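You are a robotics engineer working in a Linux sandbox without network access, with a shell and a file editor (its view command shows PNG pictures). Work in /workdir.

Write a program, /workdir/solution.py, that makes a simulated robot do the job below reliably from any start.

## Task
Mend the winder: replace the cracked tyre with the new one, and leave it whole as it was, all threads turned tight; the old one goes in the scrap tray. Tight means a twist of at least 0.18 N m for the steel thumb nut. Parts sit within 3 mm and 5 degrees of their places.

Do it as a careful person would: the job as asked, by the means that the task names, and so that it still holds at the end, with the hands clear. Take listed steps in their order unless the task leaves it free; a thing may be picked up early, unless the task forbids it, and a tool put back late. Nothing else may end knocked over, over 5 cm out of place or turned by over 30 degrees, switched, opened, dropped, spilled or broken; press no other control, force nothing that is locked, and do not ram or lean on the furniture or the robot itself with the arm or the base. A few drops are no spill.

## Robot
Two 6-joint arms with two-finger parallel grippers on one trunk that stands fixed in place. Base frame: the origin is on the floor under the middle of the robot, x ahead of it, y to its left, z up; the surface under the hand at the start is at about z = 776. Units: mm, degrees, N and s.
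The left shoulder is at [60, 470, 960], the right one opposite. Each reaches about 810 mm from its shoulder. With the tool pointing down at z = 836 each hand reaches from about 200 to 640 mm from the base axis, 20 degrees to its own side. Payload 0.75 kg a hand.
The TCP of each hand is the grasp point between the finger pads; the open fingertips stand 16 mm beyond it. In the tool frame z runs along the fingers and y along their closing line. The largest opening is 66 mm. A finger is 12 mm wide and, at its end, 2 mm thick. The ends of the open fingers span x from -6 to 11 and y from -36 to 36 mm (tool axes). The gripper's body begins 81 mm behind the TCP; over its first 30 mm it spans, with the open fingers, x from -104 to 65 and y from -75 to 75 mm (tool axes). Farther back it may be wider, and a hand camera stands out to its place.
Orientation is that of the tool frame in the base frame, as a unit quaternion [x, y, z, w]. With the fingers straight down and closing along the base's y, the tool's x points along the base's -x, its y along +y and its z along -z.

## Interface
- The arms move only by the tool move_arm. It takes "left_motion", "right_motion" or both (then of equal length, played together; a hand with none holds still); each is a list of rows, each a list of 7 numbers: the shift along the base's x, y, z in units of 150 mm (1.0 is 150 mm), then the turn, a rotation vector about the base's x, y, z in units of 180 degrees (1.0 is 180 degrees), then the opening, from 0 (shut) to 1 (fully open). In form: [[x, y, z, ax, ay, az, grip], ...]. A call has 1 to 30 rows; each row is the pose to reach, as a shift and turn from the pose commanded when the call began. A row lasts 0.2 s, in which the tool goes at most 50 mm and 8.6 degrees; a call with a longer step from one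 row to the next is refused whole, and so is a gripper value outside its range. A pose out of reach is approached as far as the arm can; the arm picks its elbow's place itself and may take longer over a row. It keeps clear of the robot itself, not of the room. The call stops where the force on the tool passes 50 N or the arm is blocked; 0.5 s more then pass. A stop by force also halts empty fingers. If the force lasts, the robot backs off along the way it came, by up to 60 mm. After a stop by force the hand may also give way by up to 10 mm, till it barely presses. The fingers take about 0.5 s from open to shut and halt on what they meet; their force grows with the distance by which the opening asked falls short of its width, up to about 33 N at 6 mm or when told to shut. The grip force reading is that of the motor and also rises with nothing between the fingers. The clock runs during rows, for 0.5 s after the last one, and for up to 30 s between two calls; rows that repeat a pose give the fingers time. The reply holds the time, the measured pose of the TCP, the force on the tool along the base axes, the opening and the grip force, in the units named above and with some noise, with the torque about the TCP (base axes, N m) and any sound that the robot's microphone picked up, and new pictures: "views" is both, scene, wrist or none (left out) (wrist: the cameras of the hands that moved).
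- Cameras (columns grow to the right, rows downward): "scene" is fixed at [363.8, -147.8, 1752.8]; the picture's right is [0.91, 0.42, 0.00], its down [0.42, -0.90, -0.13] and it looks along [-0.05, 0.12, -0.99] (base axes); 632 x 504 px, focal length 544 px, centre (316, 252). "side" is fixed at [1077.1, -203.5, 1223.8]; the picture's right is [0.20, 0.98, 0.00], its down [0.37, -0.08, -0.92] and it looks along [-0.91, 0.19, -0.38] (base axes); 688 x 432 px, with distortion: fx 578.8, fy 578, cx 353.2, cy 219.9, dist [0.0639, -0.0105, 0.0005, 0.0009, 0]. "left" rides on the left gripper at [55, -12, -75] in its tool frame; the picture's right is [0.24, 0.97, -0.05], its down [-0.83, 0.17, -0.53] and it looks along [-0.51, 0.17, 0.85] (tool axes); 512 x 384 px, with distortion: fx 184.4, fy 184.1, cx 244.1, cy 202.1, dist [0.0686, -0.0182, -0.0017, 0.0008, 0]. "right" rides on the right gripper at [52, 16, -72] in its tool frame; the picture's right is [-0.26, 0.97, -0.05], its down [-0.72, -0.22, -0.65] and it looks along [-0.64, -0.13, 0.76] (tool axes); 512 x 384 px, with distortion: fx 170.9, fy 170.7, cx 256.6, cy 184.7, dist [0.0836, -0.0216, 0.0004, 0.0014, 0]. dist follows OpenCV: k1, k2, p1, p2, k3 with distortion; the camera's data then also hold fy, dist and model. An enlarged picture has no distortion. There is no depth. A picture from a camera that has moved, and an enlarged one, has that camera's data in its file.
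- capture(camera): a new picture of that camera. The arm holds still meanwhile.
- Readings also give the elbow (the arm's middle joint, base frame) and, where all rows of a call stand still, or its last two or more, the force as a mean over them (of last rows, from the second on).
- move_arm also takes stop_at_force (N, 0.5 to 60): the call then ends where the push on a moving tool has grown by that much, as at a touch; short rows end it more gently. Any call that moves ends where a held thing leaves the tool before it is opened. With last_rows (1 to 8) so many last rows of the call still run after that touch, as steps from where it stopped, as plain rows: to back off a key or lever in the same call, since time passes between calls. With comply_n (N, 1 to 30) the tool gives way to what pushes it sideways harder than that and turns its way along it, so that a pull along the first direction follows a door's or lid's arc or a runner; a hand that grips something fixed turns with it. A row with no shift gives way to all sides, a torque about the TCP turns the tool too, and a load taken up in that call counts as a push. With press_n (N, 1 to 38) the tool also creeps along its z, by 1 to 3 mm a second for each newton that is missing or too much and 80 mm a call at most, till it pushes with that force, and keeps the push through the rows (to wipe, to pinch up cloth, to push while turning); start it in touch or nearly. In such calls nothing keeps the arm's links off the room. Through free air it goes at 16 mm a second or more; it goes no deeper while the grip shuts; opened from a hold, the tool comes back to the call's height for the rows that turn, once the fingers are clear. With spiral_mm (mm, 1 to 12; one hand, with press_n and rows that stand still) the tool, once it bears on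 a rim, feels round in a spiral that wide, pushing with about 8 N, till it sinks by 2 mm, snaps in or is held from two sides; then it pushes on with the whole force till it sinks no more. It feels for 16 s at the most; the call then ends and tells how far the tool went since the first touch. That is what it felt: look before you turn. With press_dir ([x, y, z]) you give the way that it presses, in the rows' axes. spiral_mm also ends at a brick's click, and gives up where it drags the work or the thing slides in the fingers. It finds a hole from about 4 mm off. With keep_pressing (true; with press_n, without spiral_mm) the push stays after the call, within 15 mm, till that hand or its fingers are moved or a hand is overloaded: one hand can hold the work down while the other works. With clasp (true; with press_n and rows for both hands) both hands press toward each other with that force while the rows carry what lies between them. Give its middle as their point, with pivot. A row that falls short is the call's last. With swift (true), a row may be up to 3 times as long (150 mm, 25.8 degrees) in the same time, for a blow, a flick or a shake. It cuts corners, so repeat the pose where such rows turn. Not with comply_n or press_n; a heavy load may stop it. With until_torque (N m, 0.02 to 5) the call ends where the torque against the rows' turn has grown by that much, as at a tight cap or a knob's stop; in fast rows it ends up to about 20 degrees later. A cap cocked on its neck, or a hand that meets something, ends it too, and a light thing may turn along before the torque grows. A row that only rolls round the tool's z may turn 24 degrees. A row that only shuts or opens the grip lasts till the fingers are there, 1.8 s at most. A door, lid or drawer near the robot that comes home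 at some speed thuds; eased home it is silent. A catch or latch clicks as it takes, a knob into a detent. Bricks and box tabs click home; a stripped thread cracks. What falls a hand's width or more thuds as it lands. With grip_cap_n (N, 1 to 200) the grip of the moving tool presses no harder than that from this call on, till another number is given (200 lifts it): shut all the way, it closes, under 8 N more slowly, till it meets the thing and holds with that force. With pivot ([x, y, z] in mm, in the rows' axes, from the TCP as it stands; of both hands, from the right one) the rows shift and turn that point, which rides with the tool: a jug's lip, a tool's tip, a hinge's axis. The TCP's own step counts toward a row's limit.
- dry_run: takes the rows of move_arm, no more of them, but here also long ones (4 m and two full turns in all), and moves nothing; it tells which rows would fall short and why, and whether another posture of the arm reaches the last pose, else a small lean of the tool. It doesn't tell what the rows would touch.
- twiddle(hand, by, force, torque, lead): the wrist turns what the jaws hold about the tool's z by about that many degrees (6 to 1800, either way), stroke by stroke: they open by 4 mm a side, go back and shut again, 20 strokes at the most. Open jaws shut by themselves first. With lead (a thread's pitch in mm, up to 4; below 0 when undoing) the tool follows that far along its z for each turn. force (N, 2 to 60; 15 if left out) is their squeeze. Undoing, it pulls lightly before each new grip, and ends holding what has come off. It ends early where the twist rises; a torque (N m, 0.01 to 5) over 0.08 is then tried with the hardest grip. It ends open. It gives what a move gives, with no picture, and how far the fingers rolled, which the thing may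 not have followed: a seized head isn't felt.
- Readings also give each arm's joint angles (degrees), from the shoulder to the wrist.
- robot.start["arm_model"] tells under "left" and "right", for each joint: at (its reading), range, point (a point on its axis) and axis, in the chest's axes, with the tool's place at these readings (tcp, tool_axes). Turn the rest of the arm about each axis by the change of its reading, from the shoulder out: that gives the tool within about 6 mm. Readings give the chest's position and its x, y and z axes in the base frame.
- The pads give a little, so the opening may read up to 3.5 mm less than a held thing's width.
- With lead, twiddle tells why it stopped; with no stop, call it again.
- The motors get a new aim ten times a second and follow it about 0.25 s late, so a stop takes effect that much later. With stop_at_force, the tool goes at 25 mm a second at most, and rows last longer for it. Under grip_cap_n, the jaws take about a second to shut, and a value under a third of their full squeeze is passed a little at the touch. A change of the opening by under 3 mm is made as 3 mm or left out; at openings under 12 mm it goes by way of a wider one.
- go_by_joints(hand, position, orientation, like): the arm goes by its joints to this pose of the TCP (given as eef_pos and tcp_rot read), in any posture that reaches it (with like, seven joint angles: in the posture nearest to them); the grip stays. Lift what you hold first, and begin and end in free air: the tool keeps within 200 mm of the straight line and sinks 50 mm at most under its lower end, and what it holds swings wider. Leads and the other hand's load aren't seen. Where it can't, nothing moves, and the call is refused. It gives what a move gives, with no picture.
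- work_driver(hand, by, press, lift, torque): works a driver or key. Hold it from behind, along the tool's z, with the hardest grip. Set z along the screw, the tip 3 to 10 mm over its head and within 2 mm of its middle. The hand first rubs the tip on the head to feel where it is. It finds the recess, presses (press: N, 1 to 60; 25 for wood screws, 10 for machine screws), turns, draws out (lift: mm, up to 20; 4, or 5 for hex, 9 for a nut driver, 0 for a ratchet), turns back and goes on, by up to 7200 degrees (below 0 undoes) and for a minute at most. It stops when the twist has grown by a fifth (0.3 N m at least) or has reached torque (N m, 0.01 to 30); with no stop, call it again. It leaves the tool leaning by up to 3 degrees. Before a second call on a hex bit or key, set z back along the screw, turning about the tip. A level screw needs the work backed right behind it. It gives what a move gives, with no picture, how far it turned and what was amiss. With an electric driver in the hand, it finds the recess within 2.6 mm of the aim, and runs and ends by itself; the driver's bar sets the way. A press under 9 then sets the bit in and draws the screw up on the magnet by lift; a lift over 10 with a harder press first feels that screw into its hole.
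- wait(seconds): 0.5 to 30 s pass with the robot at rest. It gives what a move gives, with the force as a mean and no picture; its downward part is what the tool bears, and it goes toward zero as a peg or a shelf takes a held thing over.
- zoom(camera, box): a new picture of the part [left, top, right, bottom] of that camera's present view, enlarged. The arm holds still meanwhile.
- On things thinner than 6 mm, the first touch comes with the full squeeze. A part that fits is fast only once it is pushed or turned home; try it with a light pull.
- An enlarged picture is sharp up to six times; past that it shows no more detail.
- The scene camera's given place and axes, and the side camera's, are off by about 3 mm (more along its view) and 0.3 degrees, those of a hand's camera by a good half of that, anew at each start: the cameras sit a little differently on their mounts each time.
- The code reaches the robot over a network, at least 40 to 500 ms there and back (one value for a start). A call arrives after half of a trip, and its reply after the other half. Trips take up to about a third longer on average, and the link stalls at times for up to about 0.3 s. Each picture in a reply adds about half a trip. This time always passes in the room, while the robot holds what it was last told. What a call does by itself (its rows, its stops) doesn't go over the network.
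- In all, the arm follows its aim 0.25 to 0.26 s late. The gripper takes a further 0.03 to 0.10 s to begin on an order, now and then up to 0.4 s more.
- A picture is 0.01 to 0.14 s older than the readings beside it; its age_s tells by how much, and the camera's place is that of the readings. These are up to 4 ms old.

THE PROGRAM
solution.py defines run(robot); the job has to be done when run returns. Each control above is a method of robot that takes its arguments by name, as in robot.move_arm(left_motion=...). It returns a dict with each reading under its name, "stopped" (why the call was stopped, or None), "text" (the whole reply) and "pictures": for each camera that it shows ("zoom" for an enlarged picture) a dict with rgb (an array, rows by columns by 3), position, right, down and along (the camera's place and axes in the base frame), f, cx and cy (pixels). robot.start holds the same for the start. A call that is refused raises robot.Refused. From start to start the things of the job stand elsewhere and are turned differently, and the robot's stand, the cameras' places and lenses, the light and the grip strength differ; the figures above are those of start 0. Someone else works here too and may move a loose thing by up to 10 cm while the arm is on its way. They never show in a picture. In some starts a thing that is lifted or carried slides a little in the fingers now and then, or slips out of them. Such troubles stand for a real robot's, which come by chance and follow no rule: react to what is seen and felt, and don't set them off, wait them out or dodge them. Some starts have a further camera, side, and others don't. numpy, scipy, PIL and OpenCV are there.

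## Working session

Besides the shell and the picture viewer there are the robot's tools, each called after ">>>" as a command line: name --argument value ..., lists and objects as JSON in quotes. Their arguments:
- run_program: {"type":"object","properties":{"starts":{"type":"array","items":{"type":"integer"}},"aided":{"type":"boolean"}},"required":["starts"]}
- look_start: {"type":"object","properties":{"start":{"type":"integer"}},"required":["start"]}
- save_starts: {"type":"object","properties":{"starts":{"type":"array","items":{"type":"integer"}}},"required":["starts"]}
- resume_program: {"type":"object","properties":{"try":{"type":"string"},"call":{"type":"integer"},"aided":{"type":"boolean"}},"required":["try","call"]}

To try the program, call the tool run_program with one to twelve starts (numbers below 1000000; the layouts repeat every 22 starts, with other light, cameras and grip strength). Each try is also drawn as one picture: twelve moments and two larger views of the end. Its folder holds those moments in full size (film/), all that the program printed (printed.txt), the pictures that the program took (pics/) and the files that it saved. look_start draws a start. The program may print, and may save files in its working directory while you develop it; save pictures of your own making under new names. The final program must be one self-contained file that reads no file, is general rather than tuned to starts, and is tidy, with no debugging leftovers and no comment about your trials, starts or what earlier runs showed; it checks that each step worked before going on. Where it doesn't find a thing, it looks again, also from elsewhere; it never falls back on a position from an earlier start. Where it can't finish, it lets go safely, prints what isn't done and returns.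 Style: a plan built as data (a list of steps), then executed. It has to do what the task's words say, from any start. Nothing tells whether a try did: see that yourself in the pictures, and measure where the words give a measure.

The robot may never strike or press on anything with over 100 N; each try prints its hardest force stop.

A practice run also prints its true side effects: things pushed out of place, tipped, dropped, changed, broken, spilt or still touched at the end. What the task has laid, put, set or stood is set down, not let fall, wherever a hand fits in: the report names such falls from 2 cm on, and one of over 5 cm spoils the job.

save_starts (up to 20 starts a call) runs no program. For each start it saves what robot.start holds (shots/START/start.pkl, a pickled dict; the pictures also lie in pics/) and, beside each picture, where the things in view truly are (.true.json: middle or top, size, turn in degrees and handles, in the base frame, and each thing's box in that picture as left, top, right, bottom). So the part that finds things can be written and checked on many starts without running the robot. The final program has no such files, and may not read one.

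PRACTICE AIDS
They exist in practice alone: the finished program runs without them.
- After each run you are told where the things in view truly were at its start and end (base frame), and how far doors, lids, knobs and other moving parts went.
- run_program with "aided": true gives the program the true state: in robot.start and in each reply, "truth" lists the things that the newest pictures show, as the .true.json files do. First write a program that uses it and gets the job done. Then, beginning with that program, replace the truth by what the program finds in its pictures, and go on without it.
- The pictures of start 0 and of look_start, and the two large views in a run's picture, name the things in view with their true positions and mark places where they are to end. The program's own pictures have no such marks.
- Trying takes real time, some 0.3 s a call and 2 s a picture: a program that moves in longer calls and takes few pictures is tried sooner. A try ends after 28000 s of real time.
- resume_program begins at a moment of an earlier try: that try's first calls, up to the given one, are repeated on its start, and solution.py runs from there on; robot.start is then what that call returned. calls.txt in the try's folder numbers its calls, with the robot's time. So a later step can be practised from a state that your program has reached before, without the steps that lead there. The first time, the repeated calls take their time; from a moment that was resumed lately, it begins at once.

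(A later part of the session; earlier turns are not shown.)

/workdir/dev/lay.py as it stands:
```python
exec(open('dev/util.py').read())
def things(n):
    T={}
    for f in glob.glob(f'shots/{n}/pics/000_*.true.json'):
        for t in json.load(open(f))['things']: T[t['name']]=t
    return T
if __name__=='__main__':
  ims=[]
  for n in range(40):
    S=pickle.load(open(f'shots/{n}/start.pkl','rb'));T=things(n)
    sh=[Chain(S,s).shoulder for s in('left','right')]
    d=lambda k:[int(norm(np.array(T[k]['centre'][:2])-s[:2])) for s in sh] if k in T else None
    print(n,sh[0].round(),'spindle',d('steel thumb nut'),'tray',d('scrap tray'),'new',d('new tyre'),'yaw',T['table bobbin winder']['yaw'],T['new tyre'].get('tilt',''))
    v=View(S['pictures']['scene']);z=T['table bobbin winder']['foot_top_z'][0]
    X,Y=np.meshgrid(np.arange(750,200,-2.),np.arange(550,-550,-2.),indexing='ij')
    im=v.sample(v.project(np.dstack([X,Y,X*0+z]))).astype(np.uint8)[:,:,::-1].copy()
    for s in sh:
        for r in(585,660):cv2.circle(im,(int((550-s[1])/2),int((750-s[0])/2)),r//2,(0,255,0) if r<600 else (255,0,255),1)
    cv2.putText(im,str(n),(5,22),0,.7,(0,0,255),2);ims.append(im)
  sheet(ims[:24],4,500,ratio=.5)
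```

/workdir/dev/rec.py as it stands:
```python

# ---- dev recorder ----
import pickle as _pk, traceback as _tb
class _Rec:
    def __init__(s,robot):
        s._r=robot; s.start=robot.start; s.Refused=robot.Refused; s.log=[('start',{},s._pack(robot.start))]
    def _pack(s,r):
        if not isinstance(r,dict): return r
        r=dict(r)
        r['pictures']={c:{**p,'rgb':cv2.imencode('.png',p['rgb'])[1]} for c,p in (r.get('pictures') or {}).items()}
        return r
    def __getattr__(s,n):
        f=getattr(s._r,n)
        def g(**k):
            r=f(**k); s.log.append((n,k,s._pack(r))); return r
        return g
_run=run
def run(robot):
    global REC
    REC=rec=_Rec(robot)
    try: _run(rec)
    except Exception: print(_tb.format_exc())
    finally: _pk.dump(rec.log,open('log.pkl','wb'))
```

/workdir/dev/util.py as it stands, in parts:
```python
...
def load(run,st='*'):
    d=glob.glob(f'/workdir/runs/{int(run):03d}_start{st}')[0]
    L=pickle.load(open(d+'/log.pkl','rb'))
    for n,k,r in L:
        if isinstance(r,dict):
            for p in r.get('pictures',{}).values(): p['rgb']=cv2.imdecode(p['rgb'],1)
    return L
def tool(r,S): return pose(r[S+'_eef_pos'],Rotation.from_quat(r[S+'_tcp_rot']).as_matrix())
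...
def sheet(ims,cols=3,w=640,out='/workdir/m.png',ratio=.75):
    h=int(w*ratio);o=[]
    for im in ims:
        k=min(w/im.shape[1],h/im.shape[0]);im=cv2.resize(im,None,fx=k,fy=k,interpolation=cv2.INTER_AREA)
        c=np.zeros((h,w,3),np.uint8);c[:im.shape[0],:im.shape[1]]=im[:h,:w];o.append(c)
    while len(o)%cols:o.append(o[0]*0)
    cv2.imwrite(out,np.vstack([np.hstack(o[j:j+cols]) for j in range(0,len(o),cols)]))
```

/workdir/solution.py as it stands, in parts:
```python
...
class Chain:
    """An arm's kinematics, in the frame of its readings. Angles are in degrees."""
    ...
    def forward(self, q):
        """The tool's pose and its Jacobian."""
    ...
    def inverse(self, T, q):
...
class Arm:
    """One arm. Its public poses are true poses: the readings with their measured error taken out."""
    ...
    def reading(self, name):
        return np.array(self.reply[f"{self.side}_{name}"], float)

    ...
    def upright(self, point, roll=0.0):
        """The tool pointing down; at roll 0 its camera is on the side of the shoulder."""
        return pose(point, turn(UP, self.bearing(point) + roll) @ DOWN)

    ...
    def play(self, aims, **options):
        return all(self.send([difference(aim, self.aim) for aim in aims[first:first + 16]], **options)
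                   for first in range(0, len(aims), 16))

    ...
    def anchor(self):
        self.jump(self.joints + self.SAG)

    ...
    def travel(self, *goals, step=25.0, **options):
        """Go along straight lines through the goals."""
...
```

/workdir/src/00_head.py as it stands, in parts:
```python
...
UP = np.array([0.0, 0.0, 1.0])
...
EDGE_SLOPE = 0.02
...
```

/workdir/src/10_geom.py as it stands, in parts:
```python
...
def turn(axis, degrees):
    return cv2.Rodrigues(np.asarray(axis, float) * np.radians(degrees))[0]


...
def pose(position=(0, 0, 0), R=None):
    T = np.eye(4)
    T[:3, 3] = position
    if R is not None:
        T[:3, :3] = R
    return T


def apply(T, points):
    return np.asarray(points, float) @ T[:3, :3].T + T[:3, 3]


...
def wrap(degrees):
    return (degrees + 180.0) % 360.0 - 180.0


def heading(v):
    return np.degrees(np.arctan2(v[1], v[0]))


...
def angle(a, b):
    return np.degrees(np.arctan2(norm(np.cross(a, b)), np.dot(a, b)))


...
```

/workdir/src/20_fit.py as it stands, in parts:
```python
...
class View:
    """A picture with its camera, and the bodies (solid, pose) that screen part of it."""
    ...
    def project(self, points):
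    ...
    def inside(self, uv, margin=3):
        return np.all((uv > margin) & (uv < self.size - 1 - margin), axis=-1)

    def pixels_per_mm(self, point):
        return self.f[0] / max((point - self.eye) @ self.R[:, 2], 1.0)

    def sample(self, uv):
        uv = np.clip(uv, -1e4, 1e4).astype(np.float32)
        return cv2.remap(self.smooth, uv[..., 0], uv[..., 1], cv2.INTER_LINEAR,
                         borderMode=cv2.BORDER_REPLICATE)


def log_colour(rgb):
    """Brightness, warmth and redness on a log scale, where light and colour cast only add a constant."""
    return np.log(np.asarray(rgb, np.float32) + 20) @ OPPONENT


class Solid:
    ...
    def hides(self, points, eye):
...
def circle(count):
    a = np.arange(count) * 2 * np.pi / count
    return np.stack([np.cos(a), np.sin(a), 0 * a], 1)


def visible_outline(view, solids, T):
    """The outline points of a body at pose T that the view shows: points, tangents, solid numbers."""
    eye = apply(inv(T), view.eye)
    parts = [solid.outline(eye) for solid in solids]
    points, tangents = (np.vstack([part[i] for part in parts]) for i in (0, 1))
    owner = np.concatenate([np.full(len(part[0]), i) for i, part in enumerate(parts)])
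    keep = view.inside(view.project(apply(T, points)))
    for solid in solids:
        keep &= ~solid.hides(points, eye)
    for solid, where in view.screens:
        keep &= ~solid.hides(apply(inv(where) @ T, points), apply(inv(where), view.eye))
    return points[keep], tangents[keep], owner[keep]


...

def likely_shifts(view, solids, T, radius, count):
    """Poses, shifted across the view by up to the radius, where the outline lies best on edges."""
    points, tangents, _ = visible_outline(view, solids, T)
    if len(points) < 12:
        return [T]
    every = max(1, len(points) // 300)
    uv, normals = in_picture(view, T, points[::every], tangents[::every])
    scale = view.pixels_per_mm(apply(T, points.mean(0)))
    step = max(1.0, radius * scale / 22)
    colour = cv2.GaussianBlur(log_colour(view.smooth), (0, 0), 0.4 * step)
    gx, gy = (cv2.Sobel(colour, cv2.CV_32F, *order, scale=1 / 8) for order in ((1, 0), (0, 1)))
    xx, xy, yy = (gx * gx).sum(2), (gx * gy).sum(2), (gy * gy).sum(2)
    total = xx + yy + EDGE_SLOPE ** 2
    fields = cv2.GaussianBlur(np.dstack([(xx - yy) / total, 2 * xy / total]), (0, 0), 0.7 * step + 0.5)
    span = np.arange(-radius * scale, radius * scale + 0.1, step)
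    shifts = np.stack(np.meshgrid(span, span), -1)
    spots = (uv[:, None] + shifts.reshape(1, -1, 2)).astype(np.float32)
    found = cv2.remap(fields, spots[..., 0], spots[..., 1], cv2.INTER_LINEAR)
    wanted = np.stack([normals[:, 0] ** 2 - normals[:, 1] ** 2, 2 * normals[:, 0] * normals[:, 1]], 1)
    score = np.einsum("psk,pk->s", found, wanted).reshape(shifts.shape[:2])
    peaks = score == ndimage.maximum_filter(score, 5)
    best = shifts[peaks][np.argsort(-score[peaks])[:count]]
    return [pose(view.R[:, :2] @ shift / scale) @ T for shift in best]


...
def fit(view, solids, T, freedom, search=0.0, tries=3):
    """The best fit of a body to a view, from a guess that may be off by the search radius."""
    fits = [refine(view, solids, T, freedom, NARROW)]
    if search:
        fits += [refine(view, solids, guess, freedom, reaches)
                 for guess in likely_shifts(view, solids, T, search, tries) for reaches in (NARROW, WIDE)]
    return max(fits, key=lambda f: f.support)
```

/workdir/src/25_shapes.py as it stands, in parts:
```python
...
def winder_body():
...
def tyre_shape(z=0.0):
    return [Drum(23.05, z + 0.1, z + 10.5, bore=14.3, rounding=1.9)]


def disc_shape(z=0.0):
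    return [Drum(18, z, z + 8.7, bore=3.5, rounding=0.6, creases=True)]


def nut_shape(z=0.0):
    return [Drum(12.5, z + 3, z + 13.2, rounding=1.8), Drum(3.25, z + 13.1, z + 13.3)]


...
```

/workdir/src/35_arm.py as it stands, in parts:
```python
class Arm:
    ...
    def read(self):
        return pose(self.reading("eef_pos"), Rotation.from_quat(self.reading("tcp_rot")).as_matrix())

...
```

View /workdir/m.png

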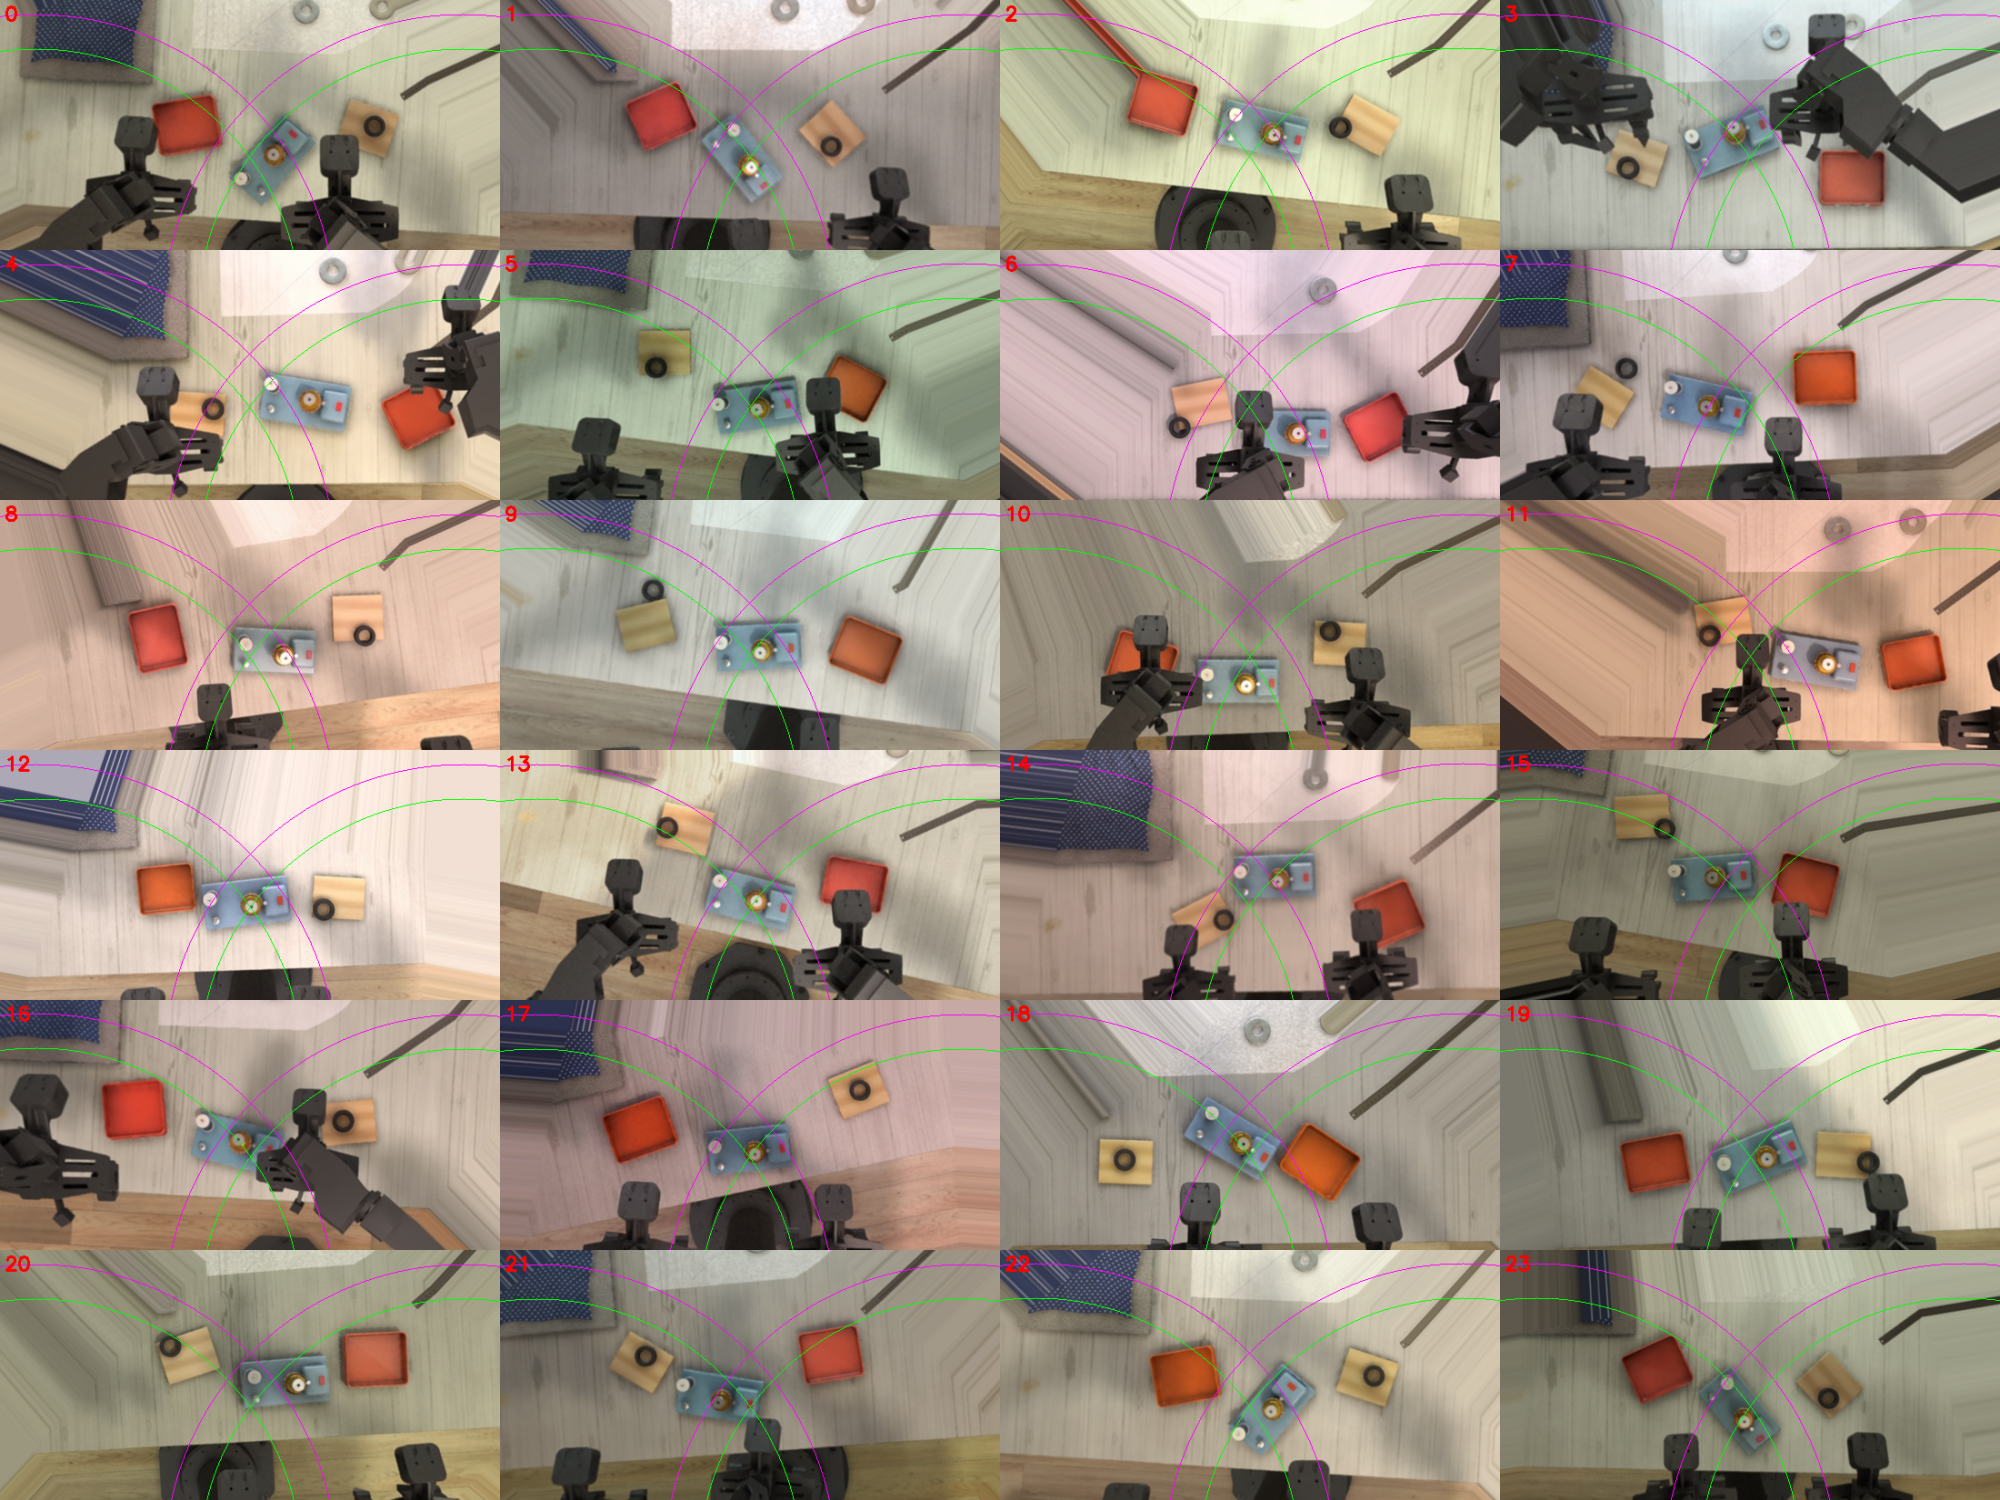

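```bash
cd /workdir && cat > dev/c1.py <<'E'
__name__='x';exec(open('dev/lay.py').read())
tall={}
for n in range(40):
    S=pickle.load(open(f'shots/{n}/start.pkl','rb'));T=things(n)
    z=T['table bobbin winder']['foot_top_z'][0]
    for k,t in T.items():
        if 'foot_top_z' in t: tall.setdefault(k,[]).append([*t['centre'][:2],t['foot_top_z'][1]-z,*t['size'][:2]])
    v=View(S['pictures']['scene'])
    X,Y=np.meshgrid(np.arange(350,620,4.),np.arange(-300,300,4.),indexing='ij')
    uv=v.project(np.dstack([X,Y,X*0+z]));C=log_colour(v.sample(uv))[v.inside(uv)];C=C[C[:,0]>np.median(C[:,0])-.15];tab=np.median(C,0)
    def col(c,r,dz): return np.median(log_colour(v.sample(v.project(circle(30)*r+[c[0],c[1],c[2]+dz])[None]))[0],0)-tab
    if n<40:print(n,v.eye.round(),tab,'w',col(T['table bobbin winder']['centre'],40,-16),'tray',col(T['scrap tray']['centre'],30,0),'new',col(T['new tyre']['centre'],18.5,5),'old',col(T['cracked tyre']['centre'],20.5,5),'disc',col(T['brass clamp disc']['centre'],15.5,4),'brd',col(T['spare tyre board']['centre'],42,4))
for k,a in tall.items():
    a=np.array(a);print(k,len(a),a.min(0),a.max(0))
E
python3 dev/c1.py | sed 's/  */ /g' | awk 'NR%2==1 || NR>40'
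```

```text
0 [ 364. -148. 1753.] [5.19 0.15 0.02] w [-0.28 -0.28 -0.16] tray [-0.55 0.91 0.77] new [-1.1 0. 0.06] old [-0.57 0.41 0.21] disc [-0.66 0.78 0.27] brd [-0.27 0.34 0.17]
2 [ 541. 175. 1708.] [ 5.38 0.16 -0.01] w [-0.32 -0.26 -0.12] tray [-0.49 0.84 0.73] new [-1.21 -0.03 0.05] old [-0.61 0.32 0.18] disc [-0.72 0.7 0.28] brd [-0.12 0.32 0.17]
4 [ 257. -182. 1794.] [5.37 0.19 0.07] w [-0.24 -0.38 -0.19] tray [-0.63 1. 0.76] new [-1.07 0.04 0.07] old [-0.53 0.49 0.21] disc [-0.64 1.01 0.28] brd [-0.24 0.37 0.17]
6 [ 339. 107. 1759.] [5.36 0.1 0.11] w [-0.27 -0.27 -0.19] tray [-0.5 0.79 0.75] new [-1.12 -0.01 -0. ] old [-0.61 0.55 0.23] disc [-0.39 0.93 0.28] brd [-0.09 0.36 0.17]
8 [ 638. 122. 1673.] [5.28 0.24 0.15] w [-0.12 -0.23 -0.14] tray [-0.37 0.67 0.63] new [-0.24 0.04 0.04] old [-0.47 0.22 0.09] disc [-0.15 0.24 -0.01] brd [0.03 0.21 0.09]
10 [ 505. 110. 1743.] [5.08 0.15 0.05] w [ 0.02 -0.22 -0.13] tray [-0.99 0.03 0.03] new [-0.93 0.22 0.09] old [-0.25 0.35 0.13] disc [-0.19 0.68 0.15] brd [-0.06 0.35 0.12]
12 [ 557. -15. 1670.] [5.39 0.11 0.07] w [-0.29 -0.33 -0.16] tray [-0.54 1.04 0.6 ] new [-1.09 -0.04 0.01] old [-0.67 0.44 0.16] disc [-0.62 0.89 0.17] brd [-0.01 0.27 0.09]
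14 [ 721. -170. 2024.] [5.2 0.2 0.12] w [-0.22 -0.32 -0.18] tray [-0.62 0.83 0.64] new [-0.83 0.15 0.09] old [-0.42 0.2 0.09] disc [-0.41 0.28 0.11] brd [-0.15 0.3 0.12]
16 [ 239. -153. 1737.] [5.19 0.16 0.08] w [-0.22 -0.4 -0.24] tray [-0.48 1.06 0.91] new [-1.09 0.04 0.06] old [-0.57 0.4 0.22] disc [-0.67 0.84 0.27] brd [-0.19 0.4 0.19]
18 [ 513. 233. 1728.] [5.13 0.09 0.04] w [-0.19 -0.36 -0.17] tray [-0.44 1.3 0.64] new [-0.88 -0.01 0.01] old [-0.55 0.55 0.15] disc [-0.52 1.15 0.18] brd [0.03 0.43 0.11]
20 [ 579. 177. 1729.] [5.06 0.17 0.02] w [-0.23 -0.27 -0.11] tray [-0.17 0.67 0.55] new [-0.54 0.19 0.11] old [-0.29 -0.05 0.01] disc [-0.31 -0.06 0.01] brd [0.02 0.24 0.11]
22 [ 581. -198. 1707.] [5.17 0.15 0.04] w [-0.11 -0.31 -0.18] tray [-0.58 1.22 0.66] new [-0.9 0.2 0.07] old [-0.37 0.44 0.08] disc [-0.5 0.47 0.12] brd [-0.1 0.36 0.09]
24 [ 618. 68. 1701.] [5.18 0.26 0.1 ] w [-0.28 -0.28 -0.17] tray [-0.71 0.67 0.74] new [-1. 0.01 0.04] old [-0.45 0.32 0.16] disc [-0.4 0.51 0.21] brd [-0.18 0.27 0.15]
26 [ 564. -46. 1751.] [4.98 0.12 0.06] w [-0.08 -0.25 -0.16] tray [-0.39 0.78 0.54] new [-0.94 0.01 0. ] old [-0.32 0.43 0.12] disc [-0.1 0.76 0.16] brd [-0.01 0.34 0.1 ]
28 [ -28. -58. 1727.] [5.13 0.13 0.04] w [-0.1 -0.28 -0.2 ] tray [-0.36 0.73 0.69] new [-1.06 0. 0.01] old [-0.27 0.05 0.02] disc [-0.37 0.39 0.16] brd [0.03 0.26 0.11]
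30 [ 643. -80. 1683.] [ 5.12 0.05 -0.04] w [-0.15 -0.29 -0.14] tray [-0.54 0.82 0.67] new [-0.43 0.04 0.04] old [-0.32 0.16 0.08] disc [-0.32 0.34 0.15] brd [0.05 0.25 0.13]
32 [ 556. 97. 2092.] [5.04 0.2 0.14] w [-0.14 -0.27 -0.14] tray [-0.38 0.55 0.54] new [-0.9 0.07 0.06] old [-0.36 0.21 0.12] disc [-0.32 0.33 0.15] brd [-0.15 0.18 0.11]
34 [ 477. 94. 1689.] [5.09 0.29 0.16] w [-0.02 -0.39 -0.19] tray [-0.23 0.69 0.84] new [-0.69 0. 0.09] old [-0.24 0.35 0.25] disc [-0.19 0.58 0.27] brd [0.05 0.22 0.18]
36 [ 179. -189. 1727.] [5.31 0.14 0.12] w [-0.4 -0.31 -0.21] tray [-0.68 0.64 0.64] new [-1.13 0.06 0.04] old [-0.57 0.12 0.07] disc [-0.66 0.41 0.17] brd [-0.36 0.25 0.12]
38 [ 493. 146. 1758.] [5.16 0.21 0.08] w [-0.45 -0.31 -0.17] tray [-0.65 0.84 0.56] new [-0.82 0.2 0.07] old [-0.56 -0.07 -0.03] disc [-0.67 0.09 0.04] brd [-0.17 0.29 0.09]
table bobbin winder 40 [ 347. -138. 63. 176. 93.] [476. 89. 68. 190. 100.]
new tyre 40 [ 360. -271. 10. 45. 45.] [582. 277. 23. 48. 48.]
brass clamp disc 40 [ 346. -150. 55. 35. 35.] [477. 78. 60. 38. 38.]
steel thumb nut 40 [ 346. -150. 68. 24. 24.] [477. 78. 74. 26. 26.]
cracked tyre 40 [ 346. -150. 47. 45. 45.] [477. 78. 51. 48. 48.]
scrap tray 40 [ 354. -368. 20. 122. 103.] [526. 247. 23. 141. 118.]
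spare tyre board 40 [ 377. -257. 7. 111. 92.] [609. 320. 8. 119. 100.]
steel washer 9 [ 660. -305. 4. 56. 56.] [764. -20. 5. 62. 62.]
steel ruler 12 [ 602. -525. 0. 287. 18.] [ 668. -313. 1. 325. 20.]
pen cap 2 [ 741. -509. 14. 13. 11.] [ 753. -468. 14. 14. 11.]
```

```bash
cd /workdir && python3 - <<'E'
s=open('src/20_fit.py').read()
s=s.replace('''    def pixels_per_mm(self, point):''','''    def shows(self, points):
        shown = self.inside(self.project(points))
        for solid, where in self.screens:
            shown[shown] = ~solid.hides(apply(inv(where), points[shown]), apply(inv(where), self.eye))
        return shown

    def pixels_per_mm(self, point):''')
s=s.replace('''    keep = view.inside(view.project(apply(T, points)))
    for solid in solids:
        keep &= ~solid.hides(points, eye)
    for solid, where in view.screens:
        keep &= ~solid.hides(apply(inv(where) @ T, points), apply(inv(where), view.eye))
''','''    keep = view.shows(apply(T, points))
    for solid in solids:
        keep &= ~solid.hides(points, eye)
''')
open('src/20_fit.py','w').write(s)
E
cat > src/28_chart.py <<'E'


# ---------------------------------------------------------------- the table seen from above

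class Chart:
    """A view redrawn from straight above at one height. Its colours are relative to the table's."""
    CELL = 2.0

    def __init__(self, view, height):
        x, y = np.meshgrid(np.arange(180, 760, self.CELL), np.arange(-560, 560, self.CELL), indexing="ij")
        self.points = np.dstack([x, y, np.full(x.shape, height)])
        self.seen = view.shows(self.points.reshape(-1, 3)).reshape(x.shape)
        colour = log_colour(view.sample(view.project(self.points)))
        middle = self.seen & (np.abs(x - 490) < 140) & (np.abs(y) < 330)
        samples = colour[middle if middle.sum() > 500 else np.ones_like(middle)]
        self.table = np.median(samples[samples[:, 0] > np.median(samples[:, 0]) - 0.15], axis=0)
        self.colour = colour - self.table

    def stencil(self, radius):
        """Cell offsets in mm, as complex numbers, for a kernel of this radius."""
        span = np.arange(-int(radius / self.CELL), int(radius / self.CELL) + 1) * self.CELL
        return span[:, None] + 1j * span

    def peaks(self, score, count):
        top = (score == ndimage.maximum_filter(score, 11)) & (score > 0) & self.seen
        return list(self.points[top][np.argsort(-score[top])[:count]])

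    def winder_guesses(self):
        """The two poses of the winder that suit the best blue oblong of its size."""
        plate = winder_body()[0]
        half, middle = (plate.high - plate.low) / 2, (plate.high + plate.low) / 2
        blue = np.clip(-(self.colour[..., 1] + self.colour[..., 2] + 0.1) / 0.25, 0, 1) * self.seen
        best = (-1.0,)
        for yaw in range(0, 180, 4):
            cells = self.stencil(120) * np.exp(-1j * np.radians(yaw))
            beyond = np.maximum(np.abs(cells.real) - half[0], np.abs(cells.imag) - half[1])
            inner, border = beyond < 0, (beyond > 0) & (beyond < 14)
            score = cv2.filter2D(blue, -1, inner / inner.sum() - border / border.sum())
            best = max(best, (score.max(), yaw, score.argmax()))
        place = self.points.reshape(-1, 3)[best[2]]
        return [pose(place, turn(UP, best[1] + more)) @ pose(-middle) for more in (0, 180)]

    def tray(self):
        """The pose and the two sizes of the red tray, or None."""
        red = ((self.colour[..., 2] > 0.36) & self.seen).astype(np.uint8)
        outlines = cv2.findContours(cv2.morphologyEx(red, cv2.MORPH_CLOSE, np.ones((5, 5))),
                                    cv2.RETR_EXTERNAL, cv2.CHAIN_APPROX_SIMPLE)[0]
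        for outline in sorted(outlines, key=cv2.contourArea, reverse=True)[:3]:
            corners = self.points[outline[:, 0, 1], outline[:, 0, 0]]
            middle, size, yaw = cv2.minAreaRect(corners[:, :2].astype(np.float32))
            if 85 < min(size) and max(size) < 175:
                return pose((*middle, corners[0, 2]), turn(UP, yaw)), np.array(size)
        return None

    def rounds(self, radius, tint, count):
        """The likeliest places of a round thing of this radius and colour."""
        cells = self.stencil(radius + 5)
        rim = np.exp(-0.5 * ((np.abs(cells) - radius) / 1.8) ** 2)
        wanted = rim / rim.sum() * np.exp(2j * np.angle(cells))
        across, slant = cv2.split(edge_directions(self.colour, 0.04) * self.seen[..., None])
        roundness = cv2.filter2D(slant, -1, wanted.imag) - cv2.filter2D(across, -1, wanted.real)
        face = (np.abs(cells) > 0.6 * radius) & (np.abs(cells) < 0.92 * radius)
        return self.peaks(roundness * likeness(cv2.filter2D(self.colour, -1, face / face.sum()), tint), count)

    def room(self, near):
        """Each cell's distance from anything but the bare table top that lies round the given point."""
        edges = norm(edge_directions(cv2.GaussianBlur(self.colour, (0, 0), 1.2), 0.035), axis=2) > 0.5
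        foreign = np.any(np.abs(cv2.blur(self.colour, (3, 3))) > (0.55, 0.12, 0.08), axis=2)
        room = ndimage.distance_transform_edt(np.pad(self.seen & ~edges & ~foreign, 1))[1:-1, 1:-1] * self.CELL
        patches = ndimage.label(room > 10)[0]
        offset = self.points - near
        behind = (norm(offset, axis=2) < 180) & (offset[..., 0] > 0.3 * np.abs(offset[..., 1]))
        return room * np.isin(patches, patches[behind & (patches > 0)])


def likeness(colour, tint):
    return np.exp(-0.5 * (((colour - tint) / (0.5, 0.3, 0.2)) ** 2).sum(-1))
E
python3 - <<'E'
s=open('/workdir/src/20_fit.py').read()
s=s.replace('''    gx, gy = (cv2.Sobel(colour, cv2.CV_32F, *order, scale=1 / 8) for order in ((1, 0), (0, 1)))
    xx, xy, yy = (gx * gx).sum(2), (gx * gy).sum(2), (gy * gy).sum(2)
    total = xx + yy + EDGE_SLOPE ** 2
    fields = cv2.GaussianBlur(np.dstack([(xx - yy) / total, 2 * xy / total]), (0, 0), 0.7 * step + 0.5)
''','''    fields = cv2.GaussianBlur(edge_directions(colour, EDGE_SLOPE), (0, 0), 0.7 * step + 0.5)
''')
s=s.replace('''def likely_shifts(''','''def edge_directions(colour, faint):
    """Cosine and sine of twice the slope's direction, fading out where the slope is faint."""
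    gx, gy = (cv2.Sobel(colour, cv2.CV_32F, *order, scale=1 / 8) for order in ((1, 0), (0, 1)))
    xx, xy, yy = (gx * gx).sum(2), (gx * gy).sum(2), (gy * gy).sum(2)
    return np.dstack([xx - yy, 2 * xy]) / (xx + yy + faint ** 2)[..., None]


def likely_shifts(''')
open('/workdir/src/20_fit.py','w').write(s)
E
cat > dev/c2.py <<'E'
__name__='x';exec(open('dev/lay.py').read())
ims=[];a,b=int(sys.argv[1]),int(sys.argv[2])
FULL=winder_body()+tyre_shape(37.5)+disc_shape(48.1)+nut_shape(56.8)
for n in range(a,b):
    S=pickle.load(open(f'shots/{n}/start.pkl','rb'));T=things(n);t=time.time()
    v=View(S['pictures']['scene']);ch=Chart(v,784)
    fs=sorted([fit(v,FULL,g,[8,8,0,0,0,6,4],search=8,tries=1) for g in ch.winder_guesses()],key=lambda f:-f.support);f=fs[0]
    tr=ch.tray();nw=ch.rounds(23,(-1,0,.03),3)
    print(n,round(time.time()-t,1),'sup',np.round([x.support for x in fs],2),(f.pose[:2,3]-T['cracked tyre']['centre'][:2]).round(),wrap(heading(f.pose[:,0])-T['table bobbin winder']['yaw']).round(),'tray',tr and ((tr[0][:2,3]-T['scrap tray']['centre'][:2]).round(),tr[1].round()),'new',[int(norm(p[:2]-T['new tyre']['centre'][:2])) for p in nw])
    r=ch.room(f.pose[:3,3]);im=v.sample(v.project(ch.points)).astype(np.uint8)[:,:,::-1].copy();im[~ch.seen]=0
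    im[(r>10)&(r<14)]=(255,0,0);im[r>40,0]//=2;im[r>40,2]//=2;im=im[::-1,::-1].copy()
    cv2.putText(im,str(n),(5,22),0,.7,(0,0,255),2);ims.append(im)
sheet(ims,5,400,ratio=.52)
E
python3 dev/c2.py 0 40 | sed 's/array//g; s/  */ /g'
```

```text
0 0.9 sup [0.79 0.46] [ 2. -0.] -0.0 tray (([2., 2.]), ([117., 141.])) new [1, 241, 446]
1 0.9 sup [0.8 0.48] [ 1. -8.] -1.0 tray (([ 1., -9.]), ([116., 129.])) new [9, 193, 135]
2 0.9 sup [0.85 0.43] [ 2. -4.] 0.0 tray (([ 2., -1.]), ([135., 118.])) new [6, 355, 238]
3 0.8 sup [0.81 0.37] [-0. 4.] -0.0 tray (([1., 5.]), ([140., 117.])) new [3, 152, 263]
4 0.8 sup [0.82 0.44] [4. 0.] -0.0 tray (([ 2., -0.]), ([120., 129.])) new [4, 277, 493]
5 0.8 sup [0.81 0.41] [-2. -8.] 0.0 tray (([-1., -8.]), ([124., 108.])) new [9, 358, 362]
6 0.8 sup [0.6 0.37] [0. 3.] 0.0 tray (([0., 2.]), ([114., 132.])) new [4, 180, 558]
7 0.8 sup [0.82 0.42] [7. 8.] -0.0 tray (([8., 4.]), ([119., 139.])) new [10, 443, 180]
8 0.8 sup [0.87 0.43] [3. 3.] 0.0 tray (([-0., 4.]), ([138., 109.])) new [5, 276, 339]
9 0.9 sup [0.81 0.38] [1. 8.] 1.0 tray (([1., 4.]), ([137., 115.])) new [10, 313, 385]
10 0.9 sup [0.81 0.43] [4. 0.] -0.0 tray None new [4, 398, 497]
11 0.9 sup [0.84 0.44] [-10. -7.] -0.0 tray (([-10., -11.]), ([107., 132.])) new [10, 647, 569]
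12 0.9 sup [0.87 0.4 ] [-1. -0.] -0.0 tray (([-2., 0.]), ([104., 124.])) new [3, 418, 304]
13 0.9 sup [0.79 0.44] [1. 0.] -0.0 tray (([ 2., -5.]), ([137., 108.])) new [5, 242, 466]
14 0.9 sup [0.82 0.43] [-3. -4.] 0.0 tray (([-3., -6.]), ([121., 127.])) new [5, 390, 85]
15 0.9 sup [0.84 0.37] [-5. 3.] -0.0 tray (([-7., 3.]), ([130., 118.])) new [6, 371, 418]
16 1.0 sup [0.78 0.39] [1. 4.] 0.0 tray (([2., 8.]), ([126., 136.])) new [3, 649, 541]
17 1.0 sup [0.82 0.43] [8. 4.] 0.0 tray (([6., 6.]), ([114., 143.])) new [9, 260, 257]
18 1.0 sup [0.85 0.41] [-0. -4.] 0.0 tray (([-1., -8.]), ([149., 120.])) new [2, 537, 267]
19 1.0 sup [0.81 0.39] [-0. 2.] 0.0 tray (([-1., 3.]), ([113., 140.])) new [1, 175, 364]
20 0.9 sup [0.84 0.42] [ 8. -6.] -0.0 tray (([ 9., -10.]), ([118., 139.])) new [6, 303, 571]
21 0.9 sup [0.82 0.41] [-4. 2.] -0.0 tray (([-5., 2.]), ([113., 131.])) new [5, 462, 343]
22 0.9 sup [0.82 0.39] [4. 0.] 0.0 tray (([2., 3.]), ([116., 142.])) new [3, 246, 570]
23 0.9 sup [0.82 0.49] [-4. -4.] -0.0 tray (([-6., -3.]), ([114., 130.])) new [7, 122, 148]
24 0.9 sup [0.85 0.42] [-4. 2.] 0.0 tray (([-5., 6.]), ([135., 119.])) new [5, 213, 183]
25 0.9 sup [0.65 0.48] [-3. -5.] -1.0 tray (([-6., -6.]), ([146., 116.])) new [3, 200, 699]
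26 0.9 sup [0.84 0.4 ] [-1. -3.] 0.0 tray (([-2., -7.]), ([123., 130.])) new [2, 146, 625]
27 0.9 sup [0.73 0.48] [3. 3.] 0.0 tray (([ 4., -1.]), ([129., 111.])) new [4, 355, 289]
28 0.9 sup [0.86 0.38] [ 0. -6.] -0.0 tray (([ 1., -7.]), ([116., 134.])) new [4, 607, 537]
29 0.9 sup [0.82 0.44] [-4. 3.] 0.0 tray (([-4., -1.]), ([119., 140.])) new [6, 329, 166]
30 0.9 sup [0.84 0.38] [ 6. -1.] -0.0 tray (([ 5., -0.]), ([137., 111.])) new [6, 203, 245]
31 0.9 sup [0.75 0.33] [5. 2.] 0.0 tray (([ 6., -1.]), ([137., 115.])) new [6, 479, 314]
32 0.9 sup [0.78 0.42] [ 4. -1.] 0.0 tray (([3., 1.]), ([133., 111.])) new [4, 170, 250]
33 0.9 sup [0.84 0.41] [ 4. -0.] -0.0 tray (([ 4., -3.]), ([108., 130.])) new [6, 236, 160]
34 0.8 sup [0.86 0.41] [-3. 1.] -0.0 tray (([-3., 3.]), ([106., 126.])) new [5, 188, 174]
35 0.9 sup [0.84 0.42] [-7. 3.] -1.0 tray (([-8., 1.]), ([134., 109.])) new [10, 486, 343]
36 0.8 sup [0.79 0.39] [ 5. -1.] 0.0 tray (([ 5., -3.]), ([118., 129.])) new [6, 159, 390]
37 0.9 sup [0.85 0.39] [ 1. -1.] -0.0 tray (([-1., -2.]), ([132., 118.])) new [1, 411, 374]
38 0.8 sup [0.77 0.41] [ 1. -11.] 0.0 tray (([ 2., -10.]), ([118., 128.])) new [14, 199, 213]
39 0.8 sup [0.83 0.43] [1. 0.] 0.0 tray (([-2., 2.]), ([113., 141.])) new [2, 308, 452]
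```

View /workdir/m.png

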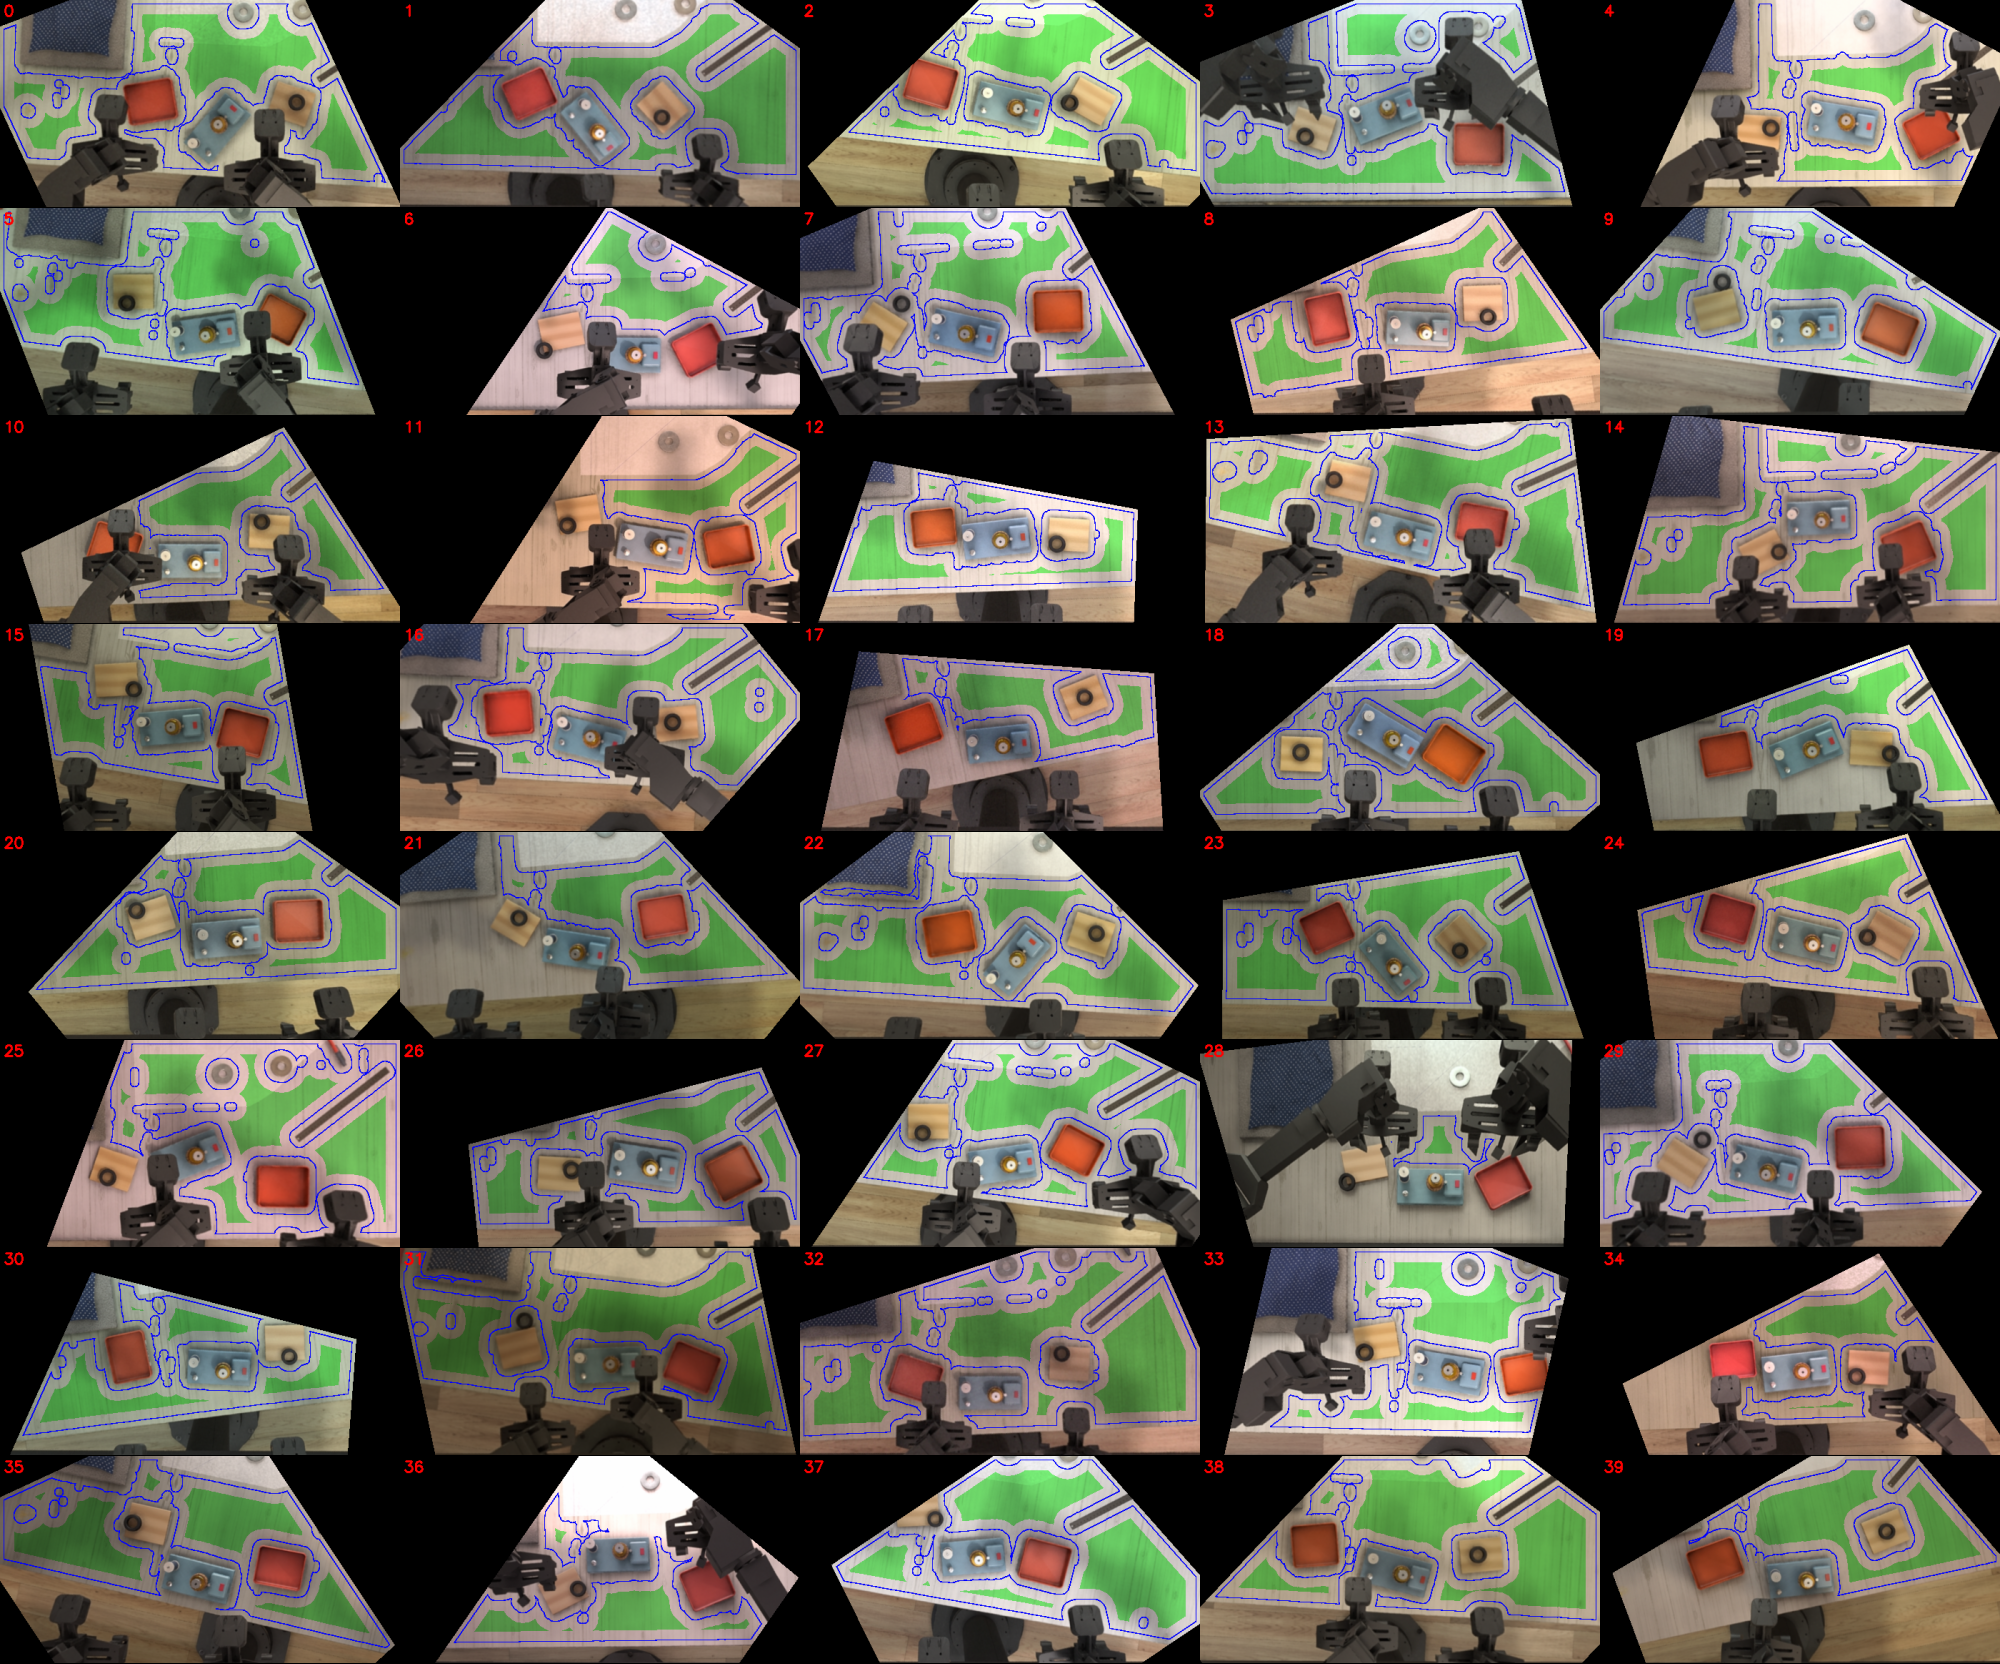

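```bash
cd /workdir && cat > dev/x.py <<'E'
def run(robot):
    out=[]
    l=Arm(robot,'left');l.anchor();l.travel(l.upright(np.array([300,520,1000.])))
    a=Arm(robot,'right');a.anchor();a.travel(a.upright(np.array([300,-520,1000.])))
    robot.capture(camera='scene')
    for arm,s in((a,1),(l,-1)):
      for r in(380,520,588):
        p=arm.chain.shoulder*[1,1,0]+[r*.77,s*r*.638,0]
        arm.travel(arm.upright(p+[0,0,895]));arm.travel(arm.upright(p+[0,0,888]),step=3)
        for d,n in((-1,6),(1,16)):
            for k in range(n):
                qc=arm.chain.inverse(arm.aim,arm.joints)
                e=np.degrees(2/r) if d<0 or k>3 else .5
                arm.play([arm.chain.forward(qc+np.array([0,-1,0,0,1,0])*d*e)[0]])
                q=arm.joints;J=arm.chain.forward(q)[1]
                tau=np.degrees(J[:3]).T@arm.reading('ft_force')/1000+J[3:].T@arm.reading('torque')
                out.append([s,r,d,arm.read[2,3],arm.reading('ft_force')[2],*(arm.chain.inverse(arm.aim,q)-q)[1:3],*tau[1:3],*q[1:3]])
      arm.travel(arm.upright(np.array([300,-520*s,1000.])))
    np.save('out.npy',out)
E
cat src/*.py dev/xc.py dev/x.py dev/rec.py > solution.py; python3 - <<'E'
exec(open('/workdir/dev/util.py').read())
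S=pickle.load(open('shots/0/start.pkl','rb'))
for s in('left','right'):
    c=Chain(S,s);print(c.range.T,c.axes[5]@c.tool[:3,2]);print(c.forward(c.at)[1])
E
```

```text
[[-175. -104.    2. -175. -105. -175.]
 [ 175.   70.  178.  175.  126.  175.]] -0.9999996788754784
[[-6.24  0.77 -2.05 -2.76 -2.13 -0.  ]
 [-4.82 -0.99  2.66 -2.13  2.76  0.  ]
 [-0.   -7.88 -5.19  0.    0.05  0.  ]
 [ 0.    0.79  0.79 -0.61  0.79  0.01]
 [ 0.    0.61  0.61  0.79  0.61 -0.01]
 [-1.    0.    0.   -0.02 -0.    1.  ]]
[[-175. -104.    2. -175. -105. -175.]
 [ 175.   70.  178.  175.  126.  175.]] 0.9999996771890047
[[-5.01  1.51 -1.82 -2.63 -2.26  0.  ]
 [ 4.24  1.78 -2.14  2.23 -2.66 -0.  ]
 [ 0.   -6.56 -5.15  0.    0.04  0.  ]
 [ 0.   -0.76 -0.76  0.64 -0.76 -0.01]
 [ 0.    0.65  0.65  0.76  0.65 -0.01]
 [ 1.    0.    0.    0.13  0.   -1.  ]]
```

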